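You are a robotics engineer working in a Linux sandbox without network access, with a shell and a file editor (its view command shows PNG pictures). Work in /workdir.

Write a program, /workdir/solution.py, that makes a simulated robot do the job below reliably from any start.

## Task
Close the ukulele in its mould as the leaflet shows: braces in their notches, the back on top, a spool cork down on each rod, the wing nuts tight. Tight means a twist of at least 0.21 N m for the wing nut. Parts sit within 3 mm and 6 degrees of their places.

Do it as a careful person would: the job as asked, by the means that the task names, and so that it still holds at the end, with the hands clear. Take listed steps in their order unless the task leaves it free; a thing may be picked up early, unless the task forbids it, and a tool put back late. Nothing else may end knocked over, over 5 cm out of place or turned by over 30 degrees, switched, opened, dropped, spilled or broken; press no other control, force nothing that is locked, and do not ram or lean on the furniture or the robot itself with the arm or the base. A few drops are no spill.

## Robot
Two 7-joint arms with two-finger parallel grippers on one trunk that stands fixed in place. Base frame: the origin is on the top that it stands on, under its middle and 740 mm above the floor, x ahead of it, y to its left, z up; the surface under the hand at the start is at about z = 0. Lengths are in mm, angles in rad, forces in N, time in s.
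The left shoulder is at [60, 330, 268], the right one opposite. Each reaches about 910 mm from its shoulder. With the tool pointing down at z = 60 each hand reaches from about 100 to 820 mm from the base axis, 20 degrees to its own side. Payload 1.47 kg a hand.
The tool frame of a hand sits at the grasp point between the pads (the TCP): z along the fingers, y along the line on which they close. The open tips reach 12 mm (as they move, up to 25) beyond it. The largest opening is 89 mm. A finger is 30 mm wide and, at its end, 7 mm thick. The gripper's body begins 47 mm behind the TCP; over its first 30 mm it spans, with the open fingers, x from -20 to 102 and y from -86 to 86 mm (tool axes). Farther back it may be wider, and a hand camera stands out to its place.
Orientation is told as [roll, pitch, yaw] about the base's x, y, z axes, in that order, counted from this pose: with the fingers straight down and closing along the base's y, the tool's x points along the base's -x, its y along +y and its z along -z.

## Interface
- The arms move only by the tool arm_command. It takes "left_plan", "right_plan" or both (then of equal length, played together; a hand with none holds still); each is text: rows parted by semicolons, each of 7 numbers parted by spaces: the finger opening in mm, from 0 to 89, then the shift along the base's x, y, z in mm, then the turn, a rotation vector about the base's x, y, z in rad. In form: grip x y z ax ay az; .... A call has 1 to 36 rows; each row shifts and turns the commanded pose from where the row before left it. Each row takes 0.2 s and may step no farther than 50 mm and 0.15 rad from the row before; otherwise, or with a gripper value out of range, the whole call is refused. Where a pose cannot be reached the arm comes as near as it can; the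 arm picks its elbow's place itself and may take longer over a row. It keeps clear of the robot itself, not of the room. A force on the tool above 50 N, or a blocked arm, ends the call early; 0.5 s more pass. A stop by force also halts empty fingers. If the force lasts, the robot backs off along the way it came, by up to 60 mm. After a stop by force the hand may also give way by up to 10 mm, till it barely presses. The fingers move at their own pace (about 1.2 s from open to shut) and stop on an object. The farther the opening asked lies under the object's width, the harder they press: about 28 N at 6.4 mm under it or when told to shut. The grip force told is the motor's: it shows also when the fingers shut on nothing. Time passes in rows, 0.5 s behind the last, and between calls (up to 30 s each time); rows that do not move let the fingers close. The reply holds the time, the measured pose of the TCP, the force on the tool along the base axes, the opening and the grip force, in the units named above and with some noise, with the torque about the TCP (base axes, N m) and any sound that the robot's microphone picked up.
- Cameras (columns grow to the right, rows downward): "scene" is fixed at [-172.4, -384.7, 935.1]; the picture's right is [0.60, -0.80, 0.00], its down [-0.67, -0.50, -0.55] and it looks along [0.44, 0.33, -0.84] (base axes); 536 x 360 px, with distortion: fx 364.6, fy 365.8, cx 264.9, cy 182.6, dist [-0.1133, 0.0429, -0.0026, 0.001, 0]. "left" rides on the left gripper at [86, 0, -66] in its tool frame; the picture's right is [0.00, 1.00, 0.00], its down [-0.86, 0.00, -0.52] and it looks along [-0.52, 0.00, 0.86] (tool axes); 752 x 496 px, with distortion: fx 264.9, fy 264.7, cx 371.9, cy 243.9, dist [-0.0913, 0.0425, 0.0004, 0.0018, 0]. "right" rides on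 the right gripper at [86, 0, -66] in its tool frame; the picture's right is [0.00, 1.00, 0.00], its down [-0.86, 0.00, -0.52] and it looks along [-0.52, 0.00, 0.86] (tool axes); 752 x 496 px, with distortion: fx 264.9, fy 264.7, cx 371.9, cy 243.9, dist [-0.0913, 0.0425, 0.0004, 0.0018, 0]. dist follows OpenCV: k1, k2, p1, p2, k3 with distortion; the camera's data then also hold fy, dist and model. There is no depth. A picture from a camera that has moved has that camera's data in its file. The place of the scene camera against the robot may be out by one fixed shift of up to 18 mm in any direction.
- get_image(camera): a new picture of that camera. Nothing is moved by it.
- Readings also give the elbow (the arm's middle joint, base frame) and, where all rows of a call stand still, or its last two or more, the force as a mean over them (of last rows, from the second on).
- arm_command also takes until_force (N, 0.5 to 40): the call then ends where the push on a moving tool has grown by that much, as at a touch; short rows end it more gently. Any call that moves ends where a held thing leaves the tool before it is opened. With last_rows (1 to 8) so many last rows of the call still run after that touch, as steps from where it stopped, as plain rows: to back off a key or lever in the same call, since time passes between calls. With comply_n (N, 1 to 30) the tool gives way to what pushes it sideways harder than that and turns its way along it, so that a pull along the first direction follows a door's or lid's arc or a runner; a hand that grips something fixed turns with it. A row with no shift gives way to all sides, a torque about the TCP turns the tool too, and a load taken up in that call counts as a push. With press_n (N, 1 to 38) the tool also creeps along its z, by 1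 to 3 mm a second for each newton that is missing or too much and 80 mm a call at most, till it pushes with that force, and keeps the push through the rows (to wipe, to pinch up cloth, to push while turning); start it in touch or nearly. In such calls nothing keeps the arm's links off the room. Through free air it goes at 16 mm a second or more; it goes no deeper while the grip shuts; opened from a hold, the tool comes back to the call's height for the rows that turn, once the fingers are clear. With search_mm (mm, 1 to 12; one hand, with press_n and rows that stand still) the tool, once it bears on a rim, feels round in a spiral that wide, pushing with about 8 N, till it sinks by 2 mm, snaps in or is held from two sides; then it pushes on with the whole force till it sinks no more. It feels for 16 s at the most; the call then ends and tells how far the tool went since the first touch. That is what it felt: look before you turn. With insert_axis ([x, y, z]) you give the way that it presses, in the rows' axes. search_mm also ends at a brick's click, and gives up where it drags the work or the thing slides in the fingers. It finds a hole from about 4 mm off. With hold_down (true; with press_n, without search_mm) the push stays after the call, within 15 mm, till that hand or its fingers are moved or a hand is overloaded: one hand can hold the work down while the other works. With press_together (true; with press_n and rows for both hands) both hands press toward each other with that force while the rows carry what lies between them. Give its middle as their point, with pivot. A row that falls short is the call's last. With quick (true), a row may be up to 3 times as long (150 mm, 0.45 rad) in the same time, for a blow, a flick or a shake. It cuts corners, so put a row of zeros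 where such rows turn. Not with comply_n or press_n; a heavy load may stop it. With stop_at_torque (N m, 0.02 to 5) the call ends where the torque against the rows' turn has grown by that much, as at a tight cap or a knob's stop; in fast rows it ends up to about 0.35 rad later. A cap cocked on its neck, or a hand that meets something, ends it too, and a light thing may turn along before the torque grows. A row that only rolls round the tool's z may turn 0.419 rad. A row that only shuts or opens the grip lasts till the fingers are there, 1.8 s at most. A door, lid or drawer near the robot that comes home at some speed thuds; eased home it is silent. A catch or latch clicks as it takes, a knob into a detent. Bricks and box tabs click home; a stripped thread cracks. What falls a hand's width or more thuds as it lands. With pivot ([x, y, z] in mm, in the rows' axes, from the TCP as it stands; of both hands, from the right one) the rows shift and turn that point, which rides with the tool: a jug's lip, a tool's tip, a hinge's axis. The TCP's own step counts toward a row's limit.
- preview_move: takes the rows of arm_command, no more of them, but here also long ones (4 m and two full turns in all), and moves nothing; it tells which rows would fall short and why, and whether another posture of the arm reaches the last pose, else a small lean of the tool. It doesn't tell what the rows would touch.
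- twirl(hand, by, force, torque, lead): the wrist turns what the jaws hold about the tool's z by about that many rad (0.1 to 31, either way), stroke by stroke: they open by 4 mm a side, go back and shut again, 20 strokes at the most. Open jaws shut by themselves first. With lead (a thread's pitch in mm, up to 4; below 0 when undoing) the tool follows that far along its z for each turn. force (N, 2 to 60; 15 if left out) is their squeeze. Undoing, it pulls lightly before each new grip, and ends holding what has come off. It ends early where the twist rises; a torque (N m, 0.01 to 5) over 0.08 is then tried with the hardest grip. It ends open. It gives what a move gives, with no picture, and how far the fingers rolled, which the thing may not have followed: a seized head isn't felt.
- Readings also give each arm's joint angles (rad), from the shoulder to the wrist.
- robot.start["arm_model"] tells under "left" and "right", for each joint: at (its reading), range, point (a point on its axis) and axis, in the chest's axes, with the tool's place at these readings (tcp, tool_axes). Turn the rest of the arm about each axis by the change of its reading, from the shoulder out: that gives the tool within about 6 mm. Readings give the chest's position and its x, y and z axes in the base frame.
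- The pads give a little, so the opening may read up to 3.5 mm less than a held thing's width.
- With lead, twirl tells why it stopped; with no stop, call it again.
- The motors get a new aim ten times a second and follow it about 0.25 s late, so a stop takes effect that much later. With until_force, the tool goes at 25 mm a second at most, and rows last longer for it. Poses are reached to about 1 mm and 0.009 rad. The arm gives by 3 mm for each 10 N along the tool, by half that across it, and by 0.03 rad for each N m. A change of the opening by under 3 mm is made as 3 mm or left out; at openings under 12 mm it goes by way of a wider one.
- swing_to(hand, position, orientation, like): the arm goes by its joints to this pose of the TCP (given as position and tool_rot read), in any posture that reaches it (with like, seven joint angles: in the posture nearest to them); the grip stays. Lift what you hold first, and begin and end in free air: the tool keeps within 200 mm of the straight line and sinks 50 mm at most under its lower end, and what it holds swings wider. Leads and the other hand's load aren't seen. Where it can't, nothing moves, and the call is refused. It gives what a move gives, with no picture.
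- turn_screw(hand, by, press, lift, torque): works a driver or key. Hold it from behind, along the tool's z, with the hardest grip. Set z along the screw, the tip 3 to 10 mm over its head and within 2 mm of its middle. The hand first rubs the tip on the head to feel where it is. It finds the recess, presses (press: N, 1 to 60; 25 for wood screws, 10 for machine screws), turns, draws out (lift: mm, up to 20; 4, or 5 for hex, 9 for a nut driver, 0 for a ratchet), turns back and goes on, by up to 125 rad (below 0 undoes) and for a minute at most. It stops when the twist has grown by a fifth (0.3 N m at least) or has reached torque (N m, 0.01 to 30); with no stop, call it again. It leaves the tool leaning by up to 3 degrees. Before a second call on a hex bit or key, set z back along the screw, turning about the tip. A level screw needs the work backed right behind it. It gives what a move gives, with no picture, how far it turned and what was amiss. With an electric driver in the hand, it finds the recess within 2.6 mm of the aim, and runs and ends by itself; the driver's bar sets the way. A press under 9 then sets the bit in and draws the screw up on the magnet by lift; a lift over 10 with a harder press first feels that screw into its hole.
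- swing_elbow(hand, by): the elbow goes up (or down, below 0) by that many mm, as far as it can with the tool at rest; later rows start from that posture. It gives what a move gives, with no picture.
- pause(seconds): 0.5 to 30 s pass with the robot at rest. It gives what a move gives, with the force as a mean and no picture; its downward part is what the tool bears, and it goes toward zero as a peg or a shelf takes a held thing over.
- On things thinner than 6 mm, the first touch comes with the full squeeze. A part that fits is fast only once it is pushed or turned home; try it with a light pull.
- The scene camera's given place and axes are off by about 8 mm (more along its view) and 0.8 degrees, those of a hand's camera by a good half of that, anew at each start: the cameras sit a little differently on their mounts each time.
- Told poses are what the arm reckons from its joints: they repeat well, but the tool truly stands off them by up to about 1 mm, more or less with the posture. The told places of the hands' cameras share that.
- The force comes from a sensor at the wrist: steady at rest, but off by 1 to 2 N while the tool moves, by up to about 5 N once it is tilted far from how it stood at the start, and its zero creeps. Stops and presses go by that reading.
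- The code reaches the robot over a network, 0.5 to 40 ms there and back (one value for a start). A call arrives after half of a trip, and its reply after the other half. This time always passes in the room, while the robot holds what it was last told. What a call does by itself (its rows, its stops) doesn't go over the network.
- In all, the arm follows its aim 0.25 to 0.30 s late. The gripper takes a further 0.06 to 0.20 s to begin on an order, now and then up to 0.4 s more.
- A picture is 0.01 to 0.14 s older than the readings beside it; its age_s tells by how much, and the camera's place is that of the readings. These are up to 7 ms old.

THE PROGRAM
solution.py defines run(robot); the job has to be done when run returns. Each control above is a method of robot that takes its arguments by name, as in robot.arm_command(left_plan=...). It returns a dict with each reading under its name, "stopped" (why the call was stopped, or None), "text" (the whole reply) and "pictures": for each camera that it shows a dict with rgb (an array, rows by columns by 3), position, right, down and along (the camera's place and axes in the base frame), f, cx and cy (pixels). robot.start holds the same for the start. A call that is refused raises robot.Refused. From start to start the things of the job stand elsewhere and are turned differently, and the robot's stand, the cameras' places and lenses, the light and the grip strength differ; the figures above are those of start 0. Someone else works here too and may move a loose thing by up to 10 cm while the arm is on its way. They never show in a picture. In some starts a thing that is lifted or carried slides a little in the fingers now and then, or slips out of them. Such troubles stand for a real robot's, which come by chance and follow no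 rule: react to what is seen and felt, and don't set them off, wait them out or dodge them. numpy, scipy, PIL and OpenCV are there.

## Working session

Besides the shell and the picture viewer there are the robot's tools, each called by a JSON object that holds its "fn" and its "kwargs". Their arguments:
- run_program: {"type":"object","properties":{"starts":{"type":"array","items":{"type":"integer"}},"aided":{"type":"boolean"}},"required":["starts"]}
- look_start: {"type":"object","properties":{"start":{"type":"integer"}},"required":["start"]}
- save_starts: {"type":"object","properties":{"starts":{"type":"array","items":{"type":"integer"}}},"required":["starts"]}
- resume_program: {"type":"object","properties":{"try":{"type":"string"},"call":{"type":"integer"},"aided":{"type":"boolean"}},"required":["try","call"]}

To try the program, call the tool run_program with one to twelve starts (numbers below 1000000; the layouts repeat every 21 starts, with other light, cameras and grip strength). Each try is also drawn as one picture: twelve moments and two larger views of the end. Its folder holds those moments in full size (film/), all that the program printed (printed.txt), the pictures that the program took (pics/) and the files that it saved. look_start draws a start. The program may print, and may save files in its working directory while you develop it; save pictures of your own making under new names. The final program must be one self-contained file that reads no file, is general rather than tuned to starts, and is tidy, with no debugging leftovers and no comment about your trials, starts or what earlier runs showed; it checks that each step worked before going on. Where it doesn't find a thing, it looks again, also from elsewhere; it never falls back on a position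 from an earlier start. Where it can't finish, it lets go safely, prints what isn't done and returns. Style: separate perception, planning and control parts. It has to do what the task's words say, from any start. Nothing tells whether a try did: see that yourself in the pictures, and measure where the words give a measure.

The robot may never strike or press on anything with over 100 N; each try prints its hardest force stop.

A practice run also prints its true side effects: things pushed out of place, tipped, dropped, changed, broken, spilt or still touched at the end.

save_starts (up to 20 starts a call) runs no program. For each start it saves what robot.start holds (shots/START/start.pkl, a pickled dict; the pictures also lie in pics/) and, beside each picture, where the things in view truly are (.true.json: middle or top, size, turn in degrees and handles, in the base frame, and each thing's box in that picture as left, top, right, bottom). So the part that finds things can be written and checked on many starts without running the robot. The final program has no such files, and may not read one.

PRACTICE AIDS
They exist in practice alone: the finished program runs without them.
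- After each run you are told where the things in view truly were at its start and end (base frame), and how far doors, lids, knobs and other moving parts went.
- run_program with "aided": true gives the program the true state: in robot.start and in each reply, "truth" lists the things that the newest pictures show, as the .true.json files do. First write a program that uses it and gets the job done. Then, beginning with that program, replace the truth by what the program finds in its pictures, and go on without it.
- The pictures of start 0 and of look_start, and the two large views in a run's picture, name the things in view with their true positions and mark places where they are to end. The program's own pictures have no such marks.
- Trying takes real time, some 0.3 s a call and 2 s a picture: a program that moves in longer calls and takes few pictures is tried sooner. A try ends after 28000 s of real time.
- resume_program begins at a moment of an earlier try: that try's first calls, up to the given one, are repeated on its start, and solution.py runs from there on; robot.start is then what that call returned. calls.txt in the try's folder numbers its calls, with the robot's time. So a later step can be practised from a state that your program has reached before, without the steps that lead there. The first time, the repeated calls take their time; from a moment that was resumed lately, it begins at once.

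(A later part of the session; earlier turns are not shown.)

```bash
cd /workdir && cat src/40_picture.py src/50_find.py
```

```text
# ======================================================================================
# Perception: pictures, and fitting shapes to them
# ======================================================================================

MAT = ((-0.14, 0.11), (-0.05, 0.05), (-0.9, 0.7))


@dataclass
class Camera:
    """What has been learnt about one hand's camera: how it sits on the tool and how the mat looks to it.

    The frame turns what its arm reckons into poses that hold for both arms."""
    mount: np.ndarray = field(default_factory=CAMERA_IN_TOOL.copy)
    mat_colour: np.ndarray = field(default_factory=lambda: np.zeros(3))
    frame: np.ndarray = field(default_factory=lambda: np.eye(4))


class Picture:
    """One picture of a hand's camera, with the tool's told pose and what the robot itself hides."""

    def __init__(self, data, camera, tool, opening, robot_balls):
        self.camera, self.tool = camera, tool
        self.focus = np.array([data['f'], data.get('fy', data['f'])])
        self.middle = np.array([data['cx'], data['cy']])
        self.distortion = data.get('dist', np.zeros(5))
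        self.rgb, self.opening, self.robot_balls = data['rgb'], opening, robot_balls
        self.develop()

    def develop(self):
        """Works out what shows, where the mat is, and the colours against the mat's near them."""
        self.clear = self.not_hidden()
        log = np.log(cv2.GaussianBlur(self.rgb.astype(np.float32), (0, 0), 0.6) + 12)
        log -= self.camera.mat_colour.astype(np.float32)
        mat = (likeness_to(MAT, cv2.GaussianBlur(log, (0, 0), 0.7)) > 0.5) & (self.clear > 0)
        _, labels, stats, _ = cv2.connectedComponentsWithStats(
            cv2.morphologyEx(mat.astype(np.uint8), cv2.MORPH_OPEN, np.ones((2, 2), np.uint8)), connectivity=4)
        self.mat = (mat & (labels > 0) & (stats[:, cv2.CC_STAT_AREA] > 250)[labels]).astype(np.uint8)
        light, share = (cv2.resize(cv2.GaussianBlur(a[::4, ::4].astype(np.float32), (0, 0), 7), log.shape[1::-1])
                        for a in (log[..., 1] * self.mat, self.mat))
        self.log = ((log - (light / (share + 0.02))[..., None]) * 4096).astype(np.int16)

    @property
    def pose(self):
        return self.camera.frame @ self.tool @ self.camera.mount

    def pixels(self, points):
        """Where points of the camera's frame show; far outside the picture if they can't."""
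        k1, k2, p1, p2, k3 = self.distortion
        n = points[..., :2] / np.maximum(points[..., 2:], 1.0)
        r2 = dot(n, n)[..., None]
        n, r2 = n * np.sqrt(np.minimum(1, 4 / (r2 + 1e-9))), np.minimum(r2, 4)
        skew = np.array([p2, p1])
        n = n * (1 + r2 * (k1 + r2 * (k2 + r2 * k3)) + 2 * dot(n, skew)[..., None]) + r2 * skew
        return self.middle + self.focus * n

    def project(self, points):
        return self.pixels(carry(inverse(self.pose), points))

    def not_hidden(self):
        clear, opening = np.ones(self.rgb.shape[:2], np.uint8), self.opening
        clear[int(self.middle[1] + 0.76 * self.focus[1]):] = 0
        tip, from_tool = finger_reach(opening), inverse(self.camera.mount)
        for side in (1, -1):
            link = np.vstack([corners((-17, 17), (opening / 2 - 2, opening / 2 + 16), (tip - 36,)),
                              corners((-17, 17), (10, opening / 2 + 50), (tip - 72,))]) * (1, side, 1)
            for solid in (finger_box(opening, side), link):
                paint(clear, self.pixels(carry(from_tool, solid)), 0)
        for ball in self.robot_balls:
            middle = carry(inverse(self.pose), ball[:3])
            if middle[2] > ball[3]:
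                paint(clear, self.pixels(middle + circle(ball[3] + 4) @ triad(middle, X)[:, ::-1].T), 0)
        return cv2.erode(clear, np.ones((5, 5), np.uint8), borderValue=0)

    def with_fingers(self):
        """The same picture with nothing counted as hidden."""
        bare = copy.copy(self)
        bare.clear = np.ones_like(self.clear)
        return bare

    def sample(self, image, pixels, outside=cv2.BORDER_REPLICATE):
        pixels = np.asarray(pixels, np.float32)
        values = cv2.remap(image, pixels if pixels.ndim == 3 else pixels[None], None, cv2.INTER_LINEAR,
                           borderMode=outside)
        return values if pixels.ndim == 3 else values[0]

    def colours(self, pixels):
        return self.sample(self.log, pixels) / np.float32(4096)

    def shows(self, pixels):
        return self.sample(self.clear, pixels, cv2.BORDER_CONSTANT) > 0

    def likeness(self, colour, points):
        """How well the picture fits a colour at some points, and whether it shows them."""
        pixels = self.project(points)
        seen = self.shows(pixels)
        return (likeness_to(colour, self.colours(pixels)) * seen).astype(np.float32), seen


def likeness_to(colour, log, softness=(0.16, 0.04, 0.16)):
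    red, green, blue = np.moveaxis(log, -1, 0)
    likeness = 1.0
    for value, (low, high), soft in zip((red - blue, green - (red + blue) / 2, green), colour, softness):
        likeness = likeness * np.clip(0.5 + np.minimum(value - low, high - value) / soft, 0, 1)
    return likeness


def paint(image, pixels, value):
    """Fills the convex hull of some pixels."""
    cv2.fillConvexPoly(image, cv2.convexHull(np.rint(pixels * 16).astype(np.int32)), value, shift=4)


def within(hull, pixels):
    """Whether pixels lie in a convex polygon."""
    sides, offsets = np.roll(hull, -1, 0) - hull, pixels[:, None] - hull
    return (sides[:, 0] * offsets[..., 1] - sides[:, 1] * offsets[..., 0] >= 0).all(1)


def edge_points(shape, picture, T, spacing=2.5):
    """Points on the edges that a shape shows, at pose T in the camera's frame.

    Gives their places on the shape, their pixels, the outward directions there, and their tints."""
    def pixels_of(points):
        return picture.pixels(carry(T, points))

    rings = []
    for solid in shape.solids + shape.covers:
        points = carry(T, solid)
        flat = 100 * points[:, :2] / np.maximum(points[:, 2:], 1.0)
        rings.append(solid[cv2.convexHull(flat.astype(np.float32), returnPoints=False)[:, 0]])
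    up = (picture.pose @ T)[2, :3]
    lines = [(line, tint) for line, tint in shape.lines if unit(np.cross(np.roll(line, -1, 0), line).sum(0)) @ up > 0.7]
    found = []
    for i, (ring, tint) in enumerate([(ring, shape.tint) for ring in rings[:len(shape.solids)]] + lines):
        ring = np.vstack([ring, ring[:1]])
        run = np.r_[0, np.cumsum(norm(np.diff(pixels_of(ring), axis=0)) + 1e-6)]
        at = np.linspace(0, run[-1], int(np.clip(run[-1] / spacing, 8, 200)), endpoint=False) + 0.5
        points, before, after = (np.stack([np.interp(at + d, run, ring[:, k], period=run[-1]) for k in range(3)], -1)
                                 for d in (0, -1, 1))
        pixels, along = pixels_of(points), unit(pixels_of(after) - pixels_of(before))
        outward = along[:, ::-1] * (1, -1)
        keep = picture.shows(pixels)
        for j, other in enumerate(rings):
            if i < len(shape.solids) and j != i:
                keep &= ~within(pixels_of(other), pixels + outward)
        found.append((points[keep], pixels[keep], outward[keep], np.tile(tint, (keep.sum(), 1))))
    return [np.concatenate(column) for column in zip(*found)]


def edge_offsets(picture, pixels, outward, tints, reach):
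    """How far outward of each pixel the tint falls off, and how steeply."""
    steps = np.arange(-reach - 2, reach + 2.1, 0.5)
    line = pixels[:, None] + outward[:, None] * steps[:, None]
    along = (outward[:, ::-1] * (1, -1))[:, None]
    profile = sum(dot(picture.colours(line + k * along), tints[:, None]) for k in (-1, 0, 1)) / 3
    fall = -2 * gaussian_filter1d(profile, 1.2, order=1, mode='nearest')
    inner = fall[:, 1:-1]
    peaks = (inner >= fall[:, :-2]) & (inner > fall[:, 2:]) & picture.shows(line)[:, 1:-1] & (abs(steps[1:-1]) <= reach)
    merit = peaks * np.sqrt(inner.clip(0)) / (1 + (steps[1:-1] / reach) ** 2)
    rows, best = np.arange(len(pixels)), merit.argmax(1) + 1
    a, b, c = fall[rows, best - 1], fall[rows, best], fall[rows, best + 1]
    return steps[best] + 0.25 * (c - a) / np.maximum(2 * b - a - c, 1e-6), b * (merit.max(1) > 0)


def agreement(shape, picture, T):
    """The share of a shape's edges, at pose T, that the picture bears out; 0 if it shows too few."""
    _, pixels, outward, tints = edge_points(shape, picture, inverse(picture.pose) @ T)
    if len(pixels) < 12:
        return 0.0
    offset, steepness = edge_offsets(picture, pixels, outward, tints, 2)
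    return float(np.mean(np.clip(steepness / 0.08, 0, 1) * np.clip(1.75 - abs(offset), 0, 1)))


def fit(shape, pictures, locate, spread, reaches, start=None):
    """Finds the values for which the shape's edges lie on those in the pictures.

    locate(values, picture) is the shape's pose in that camera's frame; the values are expected
    around zero with the given spread. Blur may move all edges a little outward or inward."""
    spread = np.array(spread, float)
    values = np.zeros(len(spread)) if start is None else start
    for reach in reaches:
        slopes, misses, weights = [], [], []
        for picture in pictures:
            points, pixels, outward, tints = edge_points(shape, picture, locate(values, picture))
            if len(points) < 4:
                continue
            offset, steepness = edge_offsets(picture, pixels, outward, tints, reach)
            moved = [picture.pixels(carry(locate(values + step, picture), points)) for step in np.diag(spread) / 100]
            slopes.append(np.c_[100 * dot(np.array(moved) - pixels, outward).T, np.full(len(points), 0.3)])
            misses.append(offset)
            weights.append(np.clip((steepness - 0.02) / 0.08, 0, 1))
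        if not slopes:
            break
        J, miss, weight = np.vstack(slopes), np.concatenate(misses), np.concatenate(weights)
        step = np.zeros(len(spread) + 1)
        for _ in range(5):
            w = 2 * weight / (1 + ((miss - J @ step) / (0.4 * reach)) ** 2) ** 2
            step = np.linalg.solve(J.T @ (J * w[:, None]) + np.eye(len(step)),
                                   J.T @ (w * miss) - np.r_[values / spread, 0])
        values = values + step[:-1] * spread
    return values


# ======================================================================================
# Perception: the mould and the parts
# ======================================================================================

BOARD_COLOUR = ((0.55, 1.5), (-0.3, 0.15), (-2, 1))


def learn_mat_colour(camera, pictures):
    """The mat is the bluest colour that fills much of the pictures."""
    log = np.log(np.concatenate([cv2.blur(p.rgb, (4, 4))[::4, ::4][p.clear[::4, ::4] > 0] for p in pictures]) + 12.0)
    blue = log[:, 2] - log[:, 0]
    counts, bins = np.histogram(blue, np.arange(-0.5, 1, 0.01))
    counts = gaussian_filter1d(counts / len(blue), 2)
    peaks = np.flatnonzero((counts > 0.005) & (counts >= np.maximum(np.roll(counts, 1), np.roll(counts, -1))))
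    camera.mat_colour = np.median(log[abs(blue - bins[peaks[-1]]) < 0.04], 0)
    for picture in pictures:
        picture.develop()


def peaks_of(score, least, apart, most):
    """The cells of the highest local maxima."""
    tops = np.argwhere((score > least) & (score >= cv2.dilate(score, np.ones((apart, apart), np.uint8))))
    kept = []
    for cell in tops[np.argsort(-score[tuple(tops.T)])][:200]:
        if len(kept) < most and all(abs(cell - other).max() > apart / 2 for other in kept):
            kept.append(cell)
    return [tuple(cell) for cell in kept]


def outline_matches(likeness, seen, grid, outline, yaws, rim, least, most):
    """Places where an outline, filled, covers the colour while a rim around it doesn't.

    Gives (score, spot) pairs; a perfect match scores 1."""
    reach = int((norm(outline).max() + rim) / grid.step) + 2
    margin = 2 * int(rim / grid.step) + 1
    best, best_yaw = np.zeros(grid.shape, np.float32), np.zeros(grid.shape)
    for yaw in yaws:
        inside = np.zeros((2 * reach + 1,) * 2, np.uint8)
        corners_at = carry(turn(Z, yaw), outline)[:, 1::-1] / grid.step + reach
        cv2.fillPoly(inside, [np.rint(corners_at * 16).astype(np.int32)], 1, shift=4)
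        around = cv2.dilate(inside, cv2.getStructuringElement(cv2.MORPH_ELLIPSE, (margin, margin))) - inside
        kernel = (inside / inside.sum() - around / around.sum()).astype(np.float32)
        score = cv2.filter2D(likeness + np.float32(0.3) * ~seen, -1, kernel, borderType=cv2.BORDER_REPLICATE)
        best_yaw[score > best], best = yaw, np.maximum(best, score)
    return [(best[cell], shift(*grid.xy[cell]) @ turn(Z, best_yaw[cell]))
            for cell in peaks_of(best, least, 2 * int(12 / grid.step) + 1, most)]


def around(xy, radius, step):
    return Grid(np.array(xy[:2]) - radius, np.array(xy[:2]) + radius, step)


def find_mould(pictures):
    """The mould's pose, roughly, or None."""
    outline = np.array([(-112, -155, 0), (-112, 155, 0), (112, 155, 0), (112, -155, 0)], float)
    best, least = None, 0.5
    for picture in pictures:
        grid = around(place(picture.pose), 600, 5)
        likeness, seen = picture.likeness(BOARD_COLOUR, grid.at(BOARD_TOP))
        for _, spot in outline_matches(likeness, seen, grid, outline, np.radians(range(0, 180, 5)), 25, 0.35, 2):
            for guess in (spot, spot @ turn(Z, math.pi)):
                T = guess @ twist(fit(MOULD, [picture], lambda v, p: inverse(p.pose) @ guess @ twist(v),
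                                      (15, 15, 8, 0.01, 0.01, 0.1), (14, 10, 6, 4, 2, 2)))
                belief = agreement(Shape([], WARM, MOULD.lines), picture, T)
                if belief > least:
                    best, least = shift(*place(T)[:2]) @ turn(Z, heading(T)), belief
    return best


def calibrate(camera, pictures, mould):
    """Fits a camera's place on its hand and the mould's pose, as that hand reckons it.

    The fingers tell best where the camera sits, and the mould from several sides which way it looks."""
    tips = shift(z=finger_reach(pictures[0].opening))

    def mount(v):
        return tips @ twist(v) @ inverse(tips) @ camera.mount

    def fit_to_mould(spread, reaches):
        v = fit(MOULD, pictures, lambda v, p: inverse(p.tool @ mount(v[4:])) @ mould @ shift(*v[:3]) @ turn(Z, v[3]),
                spread, reaches)
        return mount(v[4:]), mould @ shift(*v[:3]) @ turn(Z, v[3])

    camera.mount, mould = fit_to_mould((6, 6, 0.01, 0.03, 3, 3, 5, 0.007, 0.007, 0.007), (14, 10, 6, 4, 3, 2))
    camera.mount = mount(fit(fingers(pictures[0].opening), [picture.with_fingers() for picture in pictures],
                             lambda v, p: inverse(mount(v)), (2, 2, 2, 1e-4, 1e-4, 1e-4), (6, 4, 3, 2, 2)))
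    camera.mount, mould = fit_to_mould((2, 2, 2, 0.005, 0.003, 0.003, 0.003, 0.005, 0.005, 0.005), (4, 3, 2, 2))
    for picture in pictures:
        picture.develop()
    return mould


class Floor:
    """The mat and the flat tops over it, each an outline with its height, from the lowest up."""

    def __init__(self, tops=()):
        self.tops = [(outline[:, :2].astype(np.float32), height) for outline, height in tops]

    def height(self, points):
        height = np.zeros(len(points))
        for outline, top in self.tops:
            height[[cv2.pointPolygonTest(outline, xy, False) > 0 for xy in points[:, :2].tolist()]] = top
        return height

    def spot(self, kind, near):
        """The frame under a part that has settled about there; a brace may lean from one top to another."""
        level = shift(*place(near)[:2]) @ turn(Z, heading(near))
        if kind not in BRACES:
            return level @ shift(z=self.height(place(level)[None])[0])
        run = np.linspace(0.5, kind.length / 2, 40)
        behind, ahead = (self.height(carry(level, side * run[:, None] * X)) for side in (-1, 1))
        slopes = (ahead - behind[:, None]) / (run + run[:, None])
        middles = behind[:, None] + slopes * run[:, None]
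        return level @ shift(z=middles.max()) @ turn(Y, -math.atan(slopes.flat[middles.argmax()]))


def refine(part, pictures, floor, reaches=(8, 5, 3, 2, 2)):
    """Moves a lying part to where the pictures show it."""
    kind, rest = part.kind, part.kind.rests[part.rest]
    spread = (8, 8, 0.5, 0.04, 0.015, 0.2) if kind in BRACES else (8, 8, 0.4, 0.01, 0.01, 0.3)
    for stage in (reaches[:-2], reaches[-2:]):
        spot = floor.spot(kind, part.spot)
        values = fit(kind.shape, pictures, lambda v, p: inverse(p.pose) @ spot @ twist(v) @ rest, spread, stage)
        part.pose = spot @ twist(values) @ rest
    part.belief = np.mean([agreement(kind.shape, picture, part.pose) for picture in pictures]) - kind.doubts[part.rest]
    return part


def seen_from_above(pictures, colour, points):
    """How well the pictures fit a colour at some points, and whether any shows them; steep views count most."""
    total = weights = 0.0
    for picture in pictures:
        likeness, seen = picture.likeness(colour, points)
        weight = seen * unit(place(picture.pose) - points)[..., 2] ** 12
        total, weights = total + weight * likeness, weights + weight
    return (total / np.maximum(weights, 1e-9)).astype(np.float32), weights > 0


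def best_views(pictures, points, count):
    """The nearest and steepest pictures that show the points, taken from different places."""
    def merit(picture):
        sight = place(picture.pose) - points.mean(0)
        return picture.shows(picture.project(points)).mean() ** 3 * unit(sight)[2] ** 3 / norm(sight)

    views = []
    for picture in sorted((picture for picture in pictures if merit(picture) > 0), key=merit, reverse=True):
        if all(norm(place(picture.pose) - place(view.pose)) > 40 for view in views):
            views.append(picture)
    return views[:count]


def brace_at(spot, pictures, height):
    """The kind of brace whose length fits a pale bar best, its spot, and a score."""
    run, matches = np.arange(-170.0, 171.0), []
    lines = [spot @ turn(Z, yaw) @ shift(0, side) for yaw in np.radians((-3, -1.5, 0, 1.5, 3)) for side in (-1.5, 0, 1.5)]
    (pale, shown), (left, _), (right, _) = (
        seen_from_above(pictures, BRACES[0].colour, np.array([carry(line, run[:, None] * X + (0, side, height))
                                                              for line in lines])) for side in (0, 9, -9))
    profiles = np.where(shown, np.clip(3 * (pale - np.minimum(left, right)) - 1, -1, 1), -0.3)
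    for (line, profile), kind in itertools.product(zip(lines, profiles), BRACES):
        scores = np.convolve(profile, np.ones(int(kind.length)), 'same') * (abs(run) < kind.length / 2)
        matches.append((kind, line @ shift(run[scores.argmax()]), scores.max()))
    return max(matches, key=lambda match: match[2])


def guesses_in(pictures, kind, grid, level, allowed):
    """For each likely place of such a part on a top of that level, its score and the ways it may lie there."""
    def matches(height, outline, yaws, rim, least):
        likeness, seen = seen_from_above(pictures, kind.colour, grid.at(level + height))
        return [(min(1, score / least / 2), spot) for score, spot in
                outline_matches(likeness, seen, grid, outline, np.radians(yaws), rim, least, 30) if allowed(place(spot))]

    if kind in BRACES:
        bar = convex_outline(corners((-40, 40), (-2.5, 2.5), (0,)))
        bars = [brace_at(spot, pictures, level + 12) for _, spot in matches(12, bar, range(0, 180, 4), 9, 0.25)]
        return [(score / like.length, [Part(like, spot @ rest, i) for i, rest in enumerate(like.rests)])
                for like, spot, score in sorted(bars, key=lambda bar: -bar[2]) if score > 0.5 * like.length]
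    if kind is BRACE_REST:
        found, yaws = matches(4, convex_outline(kind.points), range(0, 180, 2), 14, 0.3)[:2], [0]
    elif kind is BACK:
        found, yaws = matches(2, body_line(4, 0), range(0, 360, 6), 16, 0.35)[:2], [0, 180]
    elif kind is SPOOL:
        found, yaws = matches(14, circle(17), [0], 12, 0.4)[:10], range(0, 180, 30)
    else:
        found, yaws = matches(7, circle(14), [0], 12, 0.13)[:10], range(0, 360, 30)
    return [(score, [Part(kind, spot @ turn(Z, math.radians(yaw)) @ rest, i) for i, rest in enumerate(kind.rests)
                     for yaw in (yaws[:1] if kind is SPOOL and not i else yaws)]) for score, spot in found]


def overlaps(a, b):
    """Whether two findings stand for the same part."""
    if a.kind in BRACES and b.kind in BRACES:
        along, across = abs(carry(inverse(a.spot), place(b.spot))[:2])
        return along < a.kind.length / 2 + 30 and across < 8 and abs(a.spot[:3, 0] @ b.spot[:3, 0]) > 0.97
    return a.kind is b.kind and norm(place(a.pose) - place(b.pose)) < a.kind.length / 2


def find_parts(kind, pictures, grid, floor, level):
    """The parts of a kind (of any length, for braces) within a grid and on tops of about that level, surest first."""
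    def allowed(point):
        return abs(floor.height(point[None])[0] - level) < 5

    found = []
    for score, guesses in guesses_in(pictures, kind, grid, level, allowed):
        if any(overlaps(part, guesses[0]) for part in found):
            continue
        views = best_views(pictures, guesses[0].points + level * Z, 4)
        if not views:
            continue
        guesses = sorted((refine(guess, views[:3], floor, (6, 4, 2)) for guess in guesses), key=lambda g: -g.belief)
        views = sorted(views, key=lambda view: -agreement(guesses[0].kind.shape, view, guesses[0].pose))[:3]
        part = max((refine(guess, views, floor, (4, 3, 2, 2)) for guess in guesses[:4]), key=lambda g: g.belief)
        part.belief *= score
        if part.belief > 0.5 and not any(overlaps(other, part) for other in found):
            found.append(part)
    return sorted(found, key=lambda part: -part.belief)
```

```bash
cd /workdir && cat dev/mk.sh dev/x4.py dev/rec.py dev/mkres.py dev/gr.py dev/x5.py dev/ed.py; ls dev; wc -c dev/am2.py
```

```text
#!/bin/sh
# usage: mk.sh [extra.py]
cat src/*.py $1 dev/am2.py dev/rec.py > solution.py; python3 -m py_compile solution.py
# ---- development hooks ----
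import sys as _sys, zlib as _zl
_KINDS={k.name:k for k in BRACES+[BACK,SPOOL,NUT,BRACE_REST]}
def _pt(p): return p and (p.kind.name,p.pose.copy(),p.rest,float(p.belief))
def _snap(job):
    rig=job.rig; r=rig.hands[0].robot
    return dict(call=sum(l[0] not in('note','start') for l in r.log)+r.__dict__.get('base',0),mould=rig.mould,maps=_zl.compress(_pk.dumps((rig.bench.carved,rig.bench.mat_views>0))),parts=[_pt(p) for p in rig.parts],
      seats=[[(s.part and rig.parts.index(s.part),s.done) for s in step] for step in job.steps],start=r.__dict__.get('first',r.log[0][2]),surveys=rig.surveys,
      hands={h.name:(h.camera.mount,h.camera.mat_colour,h.camera.frame,h.grip,h.told_aim,0) for h in rig.hands},readings={k:v for k,v in rig.hands[0].readings.items() if k not in('pictures','truth')})
def _restore(robot,s):
    robot.start=dict(s['start']); robot.first=s['start']; robot.base=s['call']; job=Job(robot); rig=job.rig
    rig.hands[0].readings.update(s['readings']); rig.mould=s['mould']; rig.surveys=s['surveys']
    c,m=_pk.loads(_zl.decompress(s['maps'])); rig.bench.carved,rig.bench.mat_views=c,m.astype(np.uint8)
    rig.parts=[Part(_KINDS[k],T,r,b) for k,T,r,b in s['parts']]
    for step,ii in zip(job.steps,s['seats']):
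        for seat,(i,seat.done) in zip(step,ii): seat.part=None if i is None else rig.parts[i]
    for h in rig.hands: c=h.camera; c.mount,c.mat_colour,c.frame,h.grip,h.told_aim,_=s['hands'][h.name]
    rig.update_space(); return job
_look=Rig.look
def _look2(self,hand):
    f=_sys._getframe(1); f=f.f_back if f.f_code.co_name=='look_at_held' else f; L=f.f_locals
    hand.robot.note(tag=f.f_code.co_name,held=_pt(hand.held),part=_pt(L.get('part')) if isinstance(L.get('part'),Part) else None,goal=L.get('goal'),pose=hand.pose)
    return _look(self,hand)
Rig.look=_look2
_adv=Job.advance
def _adv2(self,seats):
    self.rig.hands[0].robot.note(tag='snap',snap=_snap(self)); return _adv(self,seats)
Job.advance=_adv2
_come_down=come_down
def come_down(rig,hand,move):
    d=move.delivery; what='%s%d %s %s c%.1f %s'%(move.part.kind.name,move.part.rest,place(move.part.pose)[:2].round().astype(int),hand.name[0],move.cost,'seat' if d.seat else 'pass' if d.passed else move.grasp.use)
    hand.robot.note(tag='move',what=what,grasp=move.grasp.tool,reach=move.reach.pose,to=d.reach.pose); return _come_down(rig,hand,move)
_print=print
def print(*a):
    f=_sys._getframe(1); job=f.f_locals.get('self') or f.f_locals.get('job')
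    if isinstance(job,Job):
        r=job.rig.hands[0]; r.robot.note(tag='print',text=' '.join(map(str,a))); a=('[%d]'%r.readings['time'],)+a
    _print(*a)
# ---- development recorder (not part of the final program) ----
import pickle as _pk, time as _tm, traceback as _tb
class _Rec:
    def __init__(s, robot):
        s._r = robot; s.Refused = robot.Refused; s.start = dict(robot.start); s.log = []
        if 'arm_model' not in s.start: s.start.update(_pk.loads(_AM))
        s.log.append(('start', {}, s._slim(s.start), _tm.time()))
    def _slim(s, r):
        r = dict(r)
        if r.get('pictures'): r['pictures'] = {k: {**{a: b for a, b in v.items() if a != 'rgb'}, 'sum': int(v['rgb'].sum())} for k, v in r['pictures'].items()}
        return r
    def __getattr__(s, name):
        def call(**kw):
            try: r = getattr(s._r, name)(**kw)
            except s.Refused as e:
                s.log.append((name, kw, {'refused': str(e)}, _tm.time())); raise
            s.log.append((name, kw, s._slim(r), _tm.time())); return r
        return call
    def note(s, **kw): s.log.append(('note', kw, {}, _tm.time()))
_run = run
def run(robot):
    rec = _Rec(robot)
    try: _run(rec)
    except Exception: print(_tb.format_exc())
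    finally: _pk.dump(rec.log, open('log.pkl', 'wb')); print('real s', round(_tm.time() - rec.log[0][3]), 'cpu', round(_tm.process_time()))
"""mkres.py RUN K [extra.py]: build a dev solution that resumes from snapshot K of a run"""
import sys,pickle,os
L=pickle.load(open(f'runs/{sys.argv[1]}/log.pkl','rb')); s=[l[1]['snap'] for l in L if l[0]=='note' and l[1].get('tag')=='snap'][int(sys.argv[2])]
open('dev/_res.py','w').write('_SNAP=%r\ndef run(robot):\n    job=_restore(robot,_pk.loads(_SNAP))\n    try: job.work(); job.retire()\n    except Trouble as t: print("Giving up",t)\n'%pickle.dumps(s))
os.system('sh dev/mk.sh "dev/x4.py dev/_res.py %s"'%' '.join(sys.argv[3:])); print('resume try runs/%s call %d'%(sys.argv[1],s['call']))
"""gr.py PATTERN [all]: each nut move with the true rest at its last look, its grasp and its outcome"""
import sys,pickle,glob,numpy as np
np.set_printoptions(precision=1,suppress=True,linewidth=200)
for f in sorted(glob.glob(f'runs/{sys.argv[1]}*/log.pkl')):
    L=pickle.load(open(f,'rb')); t=0; cur=None; out=[]; tag=None; k=-1
    for name,kw,r,_ in L:
        t=r.get('time',t)
        if name=='note': tag=kw['tag']; k+=tag=='snap'
        if name=='note' and tag=='snap': cur=None
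        if name=='note' and tag=='move':
            if 'nut' in kw['what']:
                G=kw['grasp']; R=kw['reach']; cur=dict(k=k,t=t,what=kw['what'],y=G[:3,1],pitch=np.degrees(np.arcsin(R[2,0])),o=None,msg='',tilt=None,fd=''); out.append(cur)
        elif cur and name=='note' and tag=='print': cur['msg']+=kw['text'][17:40]
        elif cur and name=='arm_command' and 'refused' not in r:
            h='left' if 'left_plan' in kw else 'right'
            if 'until_force' in kw and not cur['fd']: cur['fd']='down'+('T' if r['stopped'] else '')
            elif cur['fd'] and cur['o'] is None and kw[h+'_plan'].startswith('0.0'): cur['o']=r[h+'_opening']
        elif cur and name=='get_image' and tag=='come_down' and r.get('truth'):
            p=np.array(cur['what'].split('[')[1].split(']')[0].split(),float); c=[x for x in r['truth'] if 'nut' in x['name']]
            if c: x=min(c,key=lambda x:np.linalg.norm(np.array(x['centre'][:2])-p)); cur['tilt']='%d/%d'%(x['tilt'],x['foot_top_z'][1])
    print(f[5:-8])
    for c in out:
        plain=c['fd'] and not c['msg'] and ('seat' in c['what'] or 'stand' in c['what'] and c['tilt']=='90/14' and c['o']>31)
        if not plain or len(sys.argv)>2: print(' %.0f s%d %s p%.0f true %s %s o=%s %s'%(c['t'],c['k'],c['what'][8:],c['pitch'],c['tilt'],c['fd'] or 'replan',c['o'],c['msg']))
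# experiment: nut rests
def run(robot):
    job=Job(robot); rig=job.rig; rig.explore()
    P=job.planner(job.steps[3]); ms=[m for m in (P.move(p,1) for p in job.loose_parts(job.steps[3])) if m]
    m=min(ms,key=lambda m:m.cost); hand=rig.hand_of(m.reach)
    for _ in range(3):
        if pick(rig,hand,m): break
        m=job.planner(job.steps[3]).move(m.part,1); hand=rig.hand_of(m.reach)
    depot=place(m.delivery.laid.spot); _print('depot',depot.round(),hand.name,'room',rig.space.clearance(depot+Z).round())
    def goto(T,hover=70):
        q,c=rig.lone_mover(hand).postures([shift(z=hover)@T,T],tool_balls(40),margin=3)
        if not len(c): raise Trouble('no posture')
        rig.go(hand,q[(c+.1*rig.mover(hand).travel(hand.joints,q)).argmin()],hover*Z)
    def best_yaw(f):
        mv=rig.lone_mover(hand); out=[]
        for y in np.radians(range(0,360,20)):
            T=f(y); q,c=mv.postures([shift(z=70)@T,T],tool_balls(40),margin=3); b=tool_balls(40); b=b[b[:,3]>BLADE]
            if len(c) and mv.tool_gap(T,b)>0: out.append((c[0]-min(mv.tool_gap(shift(z=15)@T,b),30)/10,y))
        if not out: raise Trouble('no yaw')
        return f(min(out)[1])
    def truth(at):
        th=robot.log[-1][2].get('truth') or []; th=th['things'] if isinstance(th,dict) else th
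        t=min((t for t in th if 'nut' in t['name']),key=lambda t:norm(np.array(t['centre'][:2])-at[:2]),default=None)
        return t and ('U' if t['tilt']<20 else 'T' if t['tilt']>110 else 'L%d'%-t['foot_top_z'][0])+'@%d'%norm(np.array(t['centre'][:2])-at[:2])
    def see(at,pics):
        f=find_parts(NUT,pics,around(at,60,1),rig.floor,lambda q:True)
        if not f: raise Trouble('not found')
        return min(f,key=lambda q:norm(place(q.spot)-at))
    def over(part,y,low,width,roll=0.):   # camera on the wing side
        s=rig.floor.spot(NUT,part.spot); return s@shift(0,y,low)@turn(Y,roll)@pinch(0,0,0,math.pi/2,0,width)
    def examine(at):
        hand.set_grip(47); goto(best_yaw(lambda y:pinch(*at[:2],30,y,0,33))); p=rig.look(hand); t=truth(at); part=see(at,[p])
        goto(over(part,-12,30,33)); p2=rig.look(hand); hand.move_to(over(part,-12,42,33)); return see(place(part.spot),[p,p2,rig.look(hand)]),t
    def take(part,low,roll=0.,feel=False):
        T=over(part,-12,low,32.6,roll)
        if feel:
            hand.feel_down(shift(z=12)@T,shift(z=-5)@T,step=2,force=2.5); hand.move_to(shift(z=1.5+low)@hand.pose)
        else: hand.move_to(T,step=8)
        hand.set_grip(0); o=hand.opening; hand.rise(60); rig.look(hand); return '%.1f/%.1f'%(o,hand.opening)
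    def set_down(pitch,how,height=0):
        # the wing edge's middle (tool x=-8) goes over the depot
        c=np.array((-8,0,finger_reach(32.6)-1.2)); f=lambda y:(lambda R:shift(*(depot+(0,0,height)-carry(R,c)))@R)(tool_pose((0,0,0),y,pitch))
        T=best_yaw(f); goto(T)
        if how=='drop': hand.move_to(shift(z=15)@T); hand.feel_down(T,step=3,force=3)
        else:
            hand.move_to(shift(z=15)@T); hand.feel_down(shift(z=-8)@T,step=2,force=2.5)
            if how=='free': hand.move_to(shift(z=1.2)@hand.pose)
        z=place(hand.pose)[2]-place(T)[2]; o=hand.opening; hand.set_grip(47); hand.rise(50); return 'dz%.1f o%.0f'%(z,o)
    hand.held=None; last='carry free '+set_down(0,'free',2); at=depot; n=dict(U=0,L=0,T=0,R=int(rig.mould[0,3])%5); t0=hand.readings['time']
    while hand.readings['time']<t0+620:
        try:
            part,t=examine(at); _print(last,'->',t,part.rest); at=place(part.spot); k='ULTRR'[part.rest]; n[k]+=1; i=n[k]; last=k+' ?'
            if k=='U':
                T=over(part,-12,13,10); hand.set_grip(10); hand.move_to(shift(z=40)@T); T=T@shift(12); hand.move_to(T,step=10); hand.move_to(T@shift(-26),step=3); hand.rise(40); last='U push'
            elif k=='L':
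                how=('press','free','press')[i%3]; last='L %s '%how+take(part,1.3); last+=' '+set_down(0,how,2); at=depot
            elif k=='T':
                last='T '+take(part,1.3); at=depot
                if i%2: last+=' drop88 '+set_down(1.53,'drop',52)
                else: last+=' to90 '+set_down(.54,'free',6.5)
            else:
                v=i%5; s=1 if part.rest==3 else -1
                if v==0: last='R ontable '+take(part,0.0,feel=True)
                elif v==1:
                    hand.set_grip(20); T=over(part,-12,8.0,20); hand.move_to(shift(z=9)@T); hand.move_to(T,step=1); hand.move_to(shift(z=3)@T,step=.5); hand.rise(30); last='R level'
                elif v==2:
                    hand.set_grip(20); T=over(part,-12,8.0,20); hand.move_to(shift(z=9)@T); hand.move_to(T,step=1)
                    d=place(over(part,-12,1.3,32.6))[2]-place(T)[2]
                    hand.call('arm_command',**{hand.name+'_plan':'40 0 0 0 0 0 0; 40 0 0 0 0 0 0; 40 0 0 0 0 0 0; 40 0 0 %.2f 0 0 0; 40 0 0 0 0 0 0; 0 0 0 0 0 0 0; 0 0 0 0 0 0 0'%d}); hand.grip=0; hand.told_aim=shift(z=d)@hand.told_aim
                    o=hand.opening; hand.rise(60); rig.look(hand); last='R level+take %.1f/%.1f'%(o,hand.opening)
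                elif v==3:
                    hand.set_grip(20); T=over(part,-17.5,4.8,20); hand.move_to(shift(z=12)@T); hand.feel_down(T,step=1,force=4); hand.rise(30); last='R tip'
                else: last='R toolroll '+take(part,0.0,roll=-s*.17,feel=True)
                if v in(0,2,4):
                    if hand.opening>5: last+=' stand '+set_down(1.08,'press',14); at=depot
                    else: hand.set_grip(47)
        except Trouble as e:
            _print(last,'!!',e); hand.set_grip(47); rig.back_out(hand); n['err']=n.get('err',0)+1
            if n['err']>4: return
def sub(p,a,b):
    p='/workdir/'+p; s=open(p).read(); assert s.count(a)==1,(p,s.count(a),a); open(p,'w').write(s.replace(a,b))
def between(p,a,b,new):
    p='/workdir/'+p; s=open(p).read(); i=s.index(a); j=s.index(b,i+1) if b else len(s); open(p,'w').write(s[:i]+new+s[j:])
_all.py
_res.py
am.py
am2.py
bz.py
c1.py
c2.py
c3.py
c4.py
c5.py
cal0.pkl
cl.py
d1.py
d2.py
dry.py
e1.py
e2.py
e3.py
e4.py
e5.py
e6.py
ed.py
f1.py
f2.py
f3.py
fake.py
fake2.py
fs.py
fs2.py
fs3.py
g1.py
gr.py
gs.py
h1.py
hm.py
kin.py
lg.py
lib0.py
lib1.py
load.py
m1.py
m2.py
mk.sh
mkres.py
mont.py
mv.py
n1.py
o2.py
o3.py
o4.py
ortho.py
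p1.py
p1n.py
p2.py
p3.py
rd.py
rec.py
rs.py
see.py
sfm.py
sl.py
sph.py
sph2.py
sv.py
t1.py
tr.py
tru.py
x1.py
x2.py
x3.py
x4.py
x5.py
y1.py
4253 dev/am2.py
```

```bash
cd /workdir && export OMP_NUM_THREADS=1 OPENBLAS_NUM_THREADS=1 && rm -rf bak/src_ctx11a && cp -r src bak/src_ctx11a && python3 dev/gr.py 019 | head -90; cat dev/p1.py; cat dev/dry.py
```

```text
019_start60
 780 s17 0 [ 558 -280] r c0.7 seat p0 true 0/17 down o=2.7  fingers missed the hub
 1317 s23 1 [472 -85] r c11.8 carry p-0 true 90/18 down o=None 
 1328 s24 3 [471 -84] r c11.7 carry p0 true 90/18 down o=3.1  fingers missed the win
 1342 s25 3 [471 -84] l c12.6 carry p0 true 76/34 down o=None 
019_start61
 1085 s19 0 [308 410] l c1.3 seat p0 true 0/17 down o=2.8  fingers missed the hub
 1294 s21 1 [461 -86] l c10.3 carry p0 true 90/14 down o=32.8 
 1322 s22 1 [411 414] l c6.1 stand p0 true 90/18 down o=None 
 1332 s23 3 [409 413] l c6.4 stand p-0 true 90/18 downT o=22.4 
 1365 s25 0 [309 434] l c1.6 seat p0 true 0/17 down o=2.8 osed and clamped.
019_start64
019_start74
 575 s11 1 [ 563 -303] r c6.8 stand p0 true 100/18 down o=None 
 914 s16 4 [ 566 -308] r c10.6 carry p-0 true 90/18 down o=None 
 930 s17 1 [ 351 -180] l c11.3 carry p-9 true 90/14 down o=33.2 
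 962 s18 1 [415 306] l c6.1 stand p0 true 90/18 down o=None 
 972 s19 3 [418 306] l c6.2 stand p-0 true 90/18 downT o=22.4 
 1009 s21 0 [320 334] r c1.6 seat p0 true 0/17 down o=2.8  fingers missed the hub
 1225 s24 3 [ 589 -371] r c17.2 carry p-29 true 90/18 down o=8.4  fingers missed the win
 1246 s25 3 [ 589 -370] l c17.4 carry p46 true 90/18 down o=None 
 1266 s26 3 [ 593 -368] r c16.6 carry p-29 true 90/18 down o=12.0 
 1297 s27 1 [ 352 -202] r c7.9 stand p0 true 90/18 down o=None 
 1306 s28 3 [ 346 -206] r c11.3 carry p-0 true 90/18 down o=16.8 
 1329 s29 1 [ 444 -217] r c6.4 stand p0 true None replan o=None way for the right arm
 1344 s30 1 [ 444 -217] l c7.3 stand p0 true 90/18 down o=None 
 1356 s31 3 [ 444 -217] l c7.5 stand p-0 true 90/18 down o=33.2 
 1382 s32 0 [ 298 -210] l c1.6 seat p0 true 0/17 down o=2.8 osed and clamped.
019_start75
 418 s11 0 [307 610] l c0.6 seat p0 true 0/17 down o=2.9  fingers missed the hub
 568 s13 1 [214  39] r c10.9 carry p-9 true 90/14 down o=16.8 
 590 s14 1 [320  85] l c5.9 stand p0 true 90/18 down o=None 
 604 s15 4 [319  88] r c6.3 stand p-0 true 90/18 downT o=9.2  fingers missed the win
 625 s16 4 [320  87] l c6.3 stand p-0 true 90/18 down o=None 
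 634 s17 1 [ 75 116] r c12.0 carry p0 true 90/14 down o=32.9 
 663 s18 1 [177  61] r c6.1 stand p0 true 90/18 down o=None 
 672 s19 3 [180  62] r c6.0 stand p0 true 90/18 downT o=9.2  fingers missed the win
 688 s20 3 [180  62] l c6.4 stand p-0 true 90/18 down o=None 
 700 s21 3 [184  57] l c6.2 stand p-0 true 90/18 downT o=22.3 
 867 s24 1 [74 68] l c12.5 carry p-29 true 90/14 down o=8.4  fingers missed the win
 884 s25 1 [74 69] r c11.9 carry p-17 true 90/18 down o=None 
 896 s26 4 [310  89] l c9.7 carry p0 true 90/18 down o=19.9 
 922 s27 1 [435  94] l c5.4 stand p0 true 121/16 down o=None 
 932 s28 3 [75 65] r c12.9 carry p-29 true 90/18 down o=26.8 
 962 s29 1 [290  85] l c5.4 stand p0 true 90/18 down o=None 
 974 s30 3 [290  86] r c6.7 stand p-0 true 90/18 downT o=22.3 
 1146 s33 3 [225 358] r c14.1 carry p9 true 90/18 downT o=None ething is in the way at
 1167 s34 3 [225 358] r c15.8 carry p9 true 90/18 down o=12.0 
 1187 s35 1 [290  85] l c5.7 stand p0 true 90/18 down o=None 
 1199 s36 3 [297  92] l c7.3 stand p0 true 90/18 downT o=22.1 
 1325 s39 2 [422  90] l c16.4 carry p0 true 121/16 down o=32.9 
 1350 s40 1 [289  90] l c6.3 stand p0 true 121/16 down o=None 
 1359 s41 2 [291  90] r c16.1 carry p-0 true 121/16 down o=32.9 
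 1382 s42 1 [109  60] r c6.1 stand p0 true 121/16 down o=None 
 1388 s43 2 [111  60] r c16.3 carry p-0 true 121/16 down o=32.9 
 1406 s44 1 [290  94] r c6.2 stand p0 true 121/16 down o=None 
 1412 s45 2 [291  94] l c16.3 carry p-0 true 121/16 down o=32.9 
 1436 s46 1 [416  90] l c6.2 stand p0 true 121/16 down o=None 
 1442 s47 2 [415  90] l c16.4 carry p-0 true None replan o=None way for the left arm
 1455 s48 2 [415  90] r c16.6 carry p-0 true 121/16 down o=32.9 
 1485 s49 1 [109  60] r c6.1 stand p0 true 121/16 down o=None 
 1491 s50 2 [111  61] r c16.1 carry p-0 true 121/16 down o=32.9 
 1510 s51 1 [290  94] r c6.2 stand p0 true 121/16 down o=None 
 1516 s52 2 [291  93] r c16.4 carry p-0 true 121/16 down o=32.9 
 1534 s53 1 [109  60] r c6.1 stand p0 true 121/16 down o=None 
 1540 s54 2 [111  60] r c16.0 carry p-0 true 121/16 down o=32.9 
 1557 s55 1 [290  94] r c6.2 stand p0 true 121/16 down o=None 
 1562 s56 2 [291  94] r c16.4 carry p-0 true 121/16 down o=32.9 
 1582 s57 1 [109  60] r c6.1 stand p0 true 121/16 down o=None 
 1588 s58 2 [110  60] r c16.0 carry p-0 true 121/16 down o=32.9 
 1607 s59 1 [290  94] r c6.2 stand p0 true 121/16 down o=None 
 1613 s60 2 [292  93] r c16.4 carry p-0 true 121/16 down o=32.9 
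 1631 s61 1 [109  60] r c6.1 stand p0 true 121/16 down o=None 
 1637 s62 2 [110  60] r c16.3 carry p-0 true 121/16 down o=32.9 
 1656 s63 1 [290  94] r c6.2 stand p0 true 121/16 down o=None 
 1662 s64 2 [291  94] r c16.4 carry p-0 true 121/16 down o=32.9 
 1680 s65 1 [109  60] r c6.1 stand p0 true 121/16 down o=None 
 1685 s66 2 [110  60] r c16.1 carry p-0 true 121/16 down o=32.9 
 1702 s67 1 [290  94] r c6.2 stand p0 true 121/16 down o=None 
 1708 s68 2 [291  94] r c16.4 carry p-0 true 121/16 down o=32.9 
 1726 s69 1 [109  60] r c6.1 stand p0 true 121/16 down o=None g nut gets into its plag nut
019_start76
 748 s13 1 [ 569 -208] r c11.1 carry p-17 true 90/14 down o=0.0  fingers missed the win
 762 s14 1 [ 568 -208] r c11.7 carry p-17 true 90/18 down o=None 
 768 s15 4 [ 567 -200] r c11.8 carry p-17 true 90/18 down o=9.1  fingers missed the win
 783 s16 1 [ 412 -274] l c11.4 carry p-17 true 90/14 down o=8.0  fingers missed the win
 805 s17 1 [ 412 -274] r c11.5 carry p-17 true 121/16 down o=None 
 820 s18 1 [101  22] r c12.5 carry p-17 true 90/14 down o=12.0 
 844 s19 1 [ 305 -205] l c6.2 stand p0 true 90/18 down o=None 
 855 s20 3 [ 291 -209] l c11.1 carry p-0 true 90/18 down o=12.8 
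"""offline planning on the survey maps"""
import sys; sys.path.insert(0,'dev')
from sv import *
from fake2 import F
def state(n):
    st=pickle.load(open(f'runs/{runof(n)}/state.pkl','rb')); rob=F(n%21); rig=S.Rig(rob)
    rig.mould,rig.bench.carved,rig.bench.mat_views=st['mould'],st['carved'],st['mat_views']
    rig.parts=[S.Part(KINDS[k],T,r) for k,T,r,b in st['parts']]
    for p in rig.parts: rig.bench.take_out(p,[])
    rig.update_space(); return rob,rig
def hn(r): return 'LR'[int(r.arm.points[0,1]<0)]
def describe(m):
    g=m.grasp; T=m.reach.pose; pit=np.degrees(np.arcsin(T[2,0])); d=m.delivery
    return '%s %s r%d %s cost %.1f (%.1f,%.1f) pitch %.0f op %.0f hov %d/%d q5 %.1f/%.1f -> %s'%(m.part.kind.name,S.place(m.part.pose)[:2].round(),m.part.rest,hn(m.reach),m.cost,m.reach.cost,d.reach.cost,pit,g.opening,m.reach.approach[2],d.reach.approach[2],m.reach.joints[4],d.reach.joints[4],'seat' if d.seat else 'PASS '+describe(d.passed) if d.passed else ('up ' if g.use=='stand' else 'DRAG ' if g.use=='drag' else 'RELAY ')+str(S.place(d.laid.pose)[:2].round()))
if __name__=='__main__':
  lim=float(sys.argv[1])
  for n in map(int,sys.argv[2:]):
    rob,rig=state(n); t=time.time(); fixed=[]; count=0; relays=0
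    for seats in S.seats_by_step():
        while any(s.part is None for s in seats):
            op=[s for s in seats if s.part is None]; parts=[p for p in rig.parts if p not in fixed and any(s.kind is p.kind for s in op)]
            t1=time.time(); PL=S.Planner([rig.lone_mover(h) for h in rig.hands],rig.mould,rig.floor,op,rig.on_mat,[]); m=PL.best_move(parts); count+=1
            if m is None or count>40:
                print(n,'NO MOVE',[(p.kind.name,S.place(p.pose)[:2].round(),p.rest) for p in parts],round(time.time()-t1))
                for p in parts: rig.parts.remove(p)
                rig.update_space(); break
            d=m.delivery; relays+=bool(d.laid and m.grasp.use!='stand')
            if max(m.reach.cost,d.reach.cost)>lim or d.passed or m.grasp.use=='drag' or time.time()-t1>12: print(n,describe(m),'t %.0f'%(time.time()-t1))
            h=[h for h in rig.hands if h.arm is m.reach.arm][0]; part=m.part
            try:
                h.readings[h.name+'_opening']=m.grasp.opening; rig.go(h,m.reach.joints,m.reach.approach); rig.parts.remove(m.part); rig.update_space()
                if m.grasp.use=='drag': rig.add(d.laid); continue
                h.held=S.Part(m.part.kind,S.inverse(m.grasp.tool)); h.readings[h.name+'_opening']=m.grasp.width; rig.go(h,d.reach.joints,d.reach.approach)
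                if d.passed:
                    m=d.passed; d=m.delivery; o=rig.other(h); o.readings[o.name+'_opening']=30
                    if not rig.swing(o,m.reach.joints): print('no way to take')
                    h.held=None; h=o; rig.go(h,d.reach.joints,d.reach.approach)
            except S.Trouble as e: print(n,'TROUBLE',e,'held' if h.held else 'empty',describe(m))
            h.held=None
            if part in rig.parts: rig.parts.remove(part)
            if d.seat: d.seat.part=S.Part(m.part.kind,rig.mould@d.seat.pose); fixed.append(d.seat.part); rig.parts.append(d.seat.part)
            else: rig.parts.append(d.laid)
            rig.update_space()
    print(n,'moves',count,'relays',relays,'swings',rob.sw,'time',round(time.time()-t),flush=True)
"""dry.py N: runs the dev solution's job on a kinematic fake (no contact, stale pictures) to catch slips of the pen"""
import sys,pickle,importlib.util,numpy as np,glob,os,time
from scipy.spatial.transform import Rotation as Rot
spec=importlib.util.spec_from_file_location('sol','/workdir/solution.py'); S=importlib.util.module_from_spec(spec); sys.modules['sol']=S; spec.loader.exec_module(S)
n=int(sys.argv[1])
class F:
    class Refused(Exception): pass
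    def __init__(s):
        s.start=pickle.load(open(f'/workdir/shots/{n%21}/start.pkl','rb')); s.st={k:v for k,v in s.start.items() if k!='pictures'}; s.tw=0; s.calls=0
    def H(s,h): return [x for x in job.rig.hands if x.name==h][0]
    def put(s,h,T):
        s.st[h+'_position']=S.place(T); s.st[h+'_tool_rot']=Rot.from_matrix((T@S.POINTING_DOWN)[:3,:3]).as_euler('xyz')
    def swing_to(s,hand,position,orientation,like):
        s.st.update({hand+'_joint angles':like,hand+'_position':position,hand+'_tool_rot':orientation,'stopped':None}); return dict(s.st)
    def pause(s,seconds): return dict(s.st)
    def get_image(s,camera):
        H=s.H(camera); C=H.told_pose@H.camera.mount; return dict(pictures={camera:dict(s.start['pictures'][camera],position=C[:3,3],right=C[:3,0],down=C[:3,1],along=C[:3,2])})
    def arm_command(s,left_plan=None,right_plan=None,until_force=None,stop_at_torque=None,**kw):
        h='left' if left_plan else 'right'; H=s.H(h); rows=np.array([r.split() for r in (left_plan or right_plan).split(';')],float); T=H.told_aim; q=H.joints; s.st['stopped']=None
        assert len(rows)<=36 and (S.norm(rows[:,1:4])<=50).all() and all(S.norm(r[4:])<=(.419 if abs(S.unit(r[4:])@T[:3,2])>.99 else .15) for r in rows),rows
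        for r in rows:
            T=S.pose(S.place(T)+r[1:4],Rot.from_rotvec(r[4:]).as_matrix()@T[:3,:3]); Q=H.arm.postures(T,margin=0.02)
            if len(Q): q=Q[S.norm(Q-q).argmin()]
        f=sys._getframe(1); names={}
        while f: names[f.f_code.co_name]=f.f_locals; f=f.f_back
        if until_force and ('insert' in names or 'start_nut' in names or 'lay' in names or 'drag' in names): T=S.shift(z=4)@T; s.st['stopped']='force'
        if 'thread_holds' in names: T=H.told_pose
        if stop_at_torque and names.get('run_down',{}).get('_',9)>2: s.st['stopped']='torque'; T=T@S.turn(S.Z,-1); Q=H.arm.postures(T,margin=0.02); q=Q[S.norm(Q-q).argmin()]
        s.tw=s.tw-.9*rows[:,6].sum() if 'tighten' in names else 0
        s.st[h+'_ft_torque']=[0,0,s.tw]; s.st[h+'_mean force']=[0,0,-6 if rows[0,3]==2.5 else 0]
        g=rows[-1,0]
        if g>0: s.st[h+'_opening']=g
        elif 'close_on' in names: s.st[h+'_opening']=names['close_on']['grasp'].width
        elif not H.held: s.st[h+'_opening']=13.7
        s.put(h,T); s.st[h+'_joint angles']=q; return dict(s.st)
rob=S._Rec(F()); job=S.Job(rob); rig=job.rig
st=pickle.load(open(sorted(glob.glob(f'/workdir/runs/*_start{n}/state.pkl'))[-1],'rb'))
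rig.mould,rig.bench.carved,rig.bench.mat_views=st['mould'],st['carved'],st['mat_views']
rig.parts=[S.Part(S._KINDS[k],T,r) for k,T,r,b in st['parts']]
for p in rig.parts: rig.bench.take_out(p,[])
rig.update_space()
_fit=S.fit; S.fit=lambda *a,**k:_fit(*a,**k)*0; _ag=S.agreement; S.agreement=lambda *a,**k:_ag(*a,**k)*0+.9
t=time.time(); job.work(); job.retire(); print('calls',len([l for l in rob.log if l[0]!='note']),'pics',sum(l[0]=='get_image' for l in rob.log),round(time.time()-t),'s')
s=[l[1]['snap'] for l in rob.log if l[1].get('tag')=='snap'][3]; S._restore(S._Rec(F()),s); print(len(pickle.dumps(s)))Exception ignored on flushing sys.stdout:
BrokenPipeError: [Errno 32] Broken pipe
```

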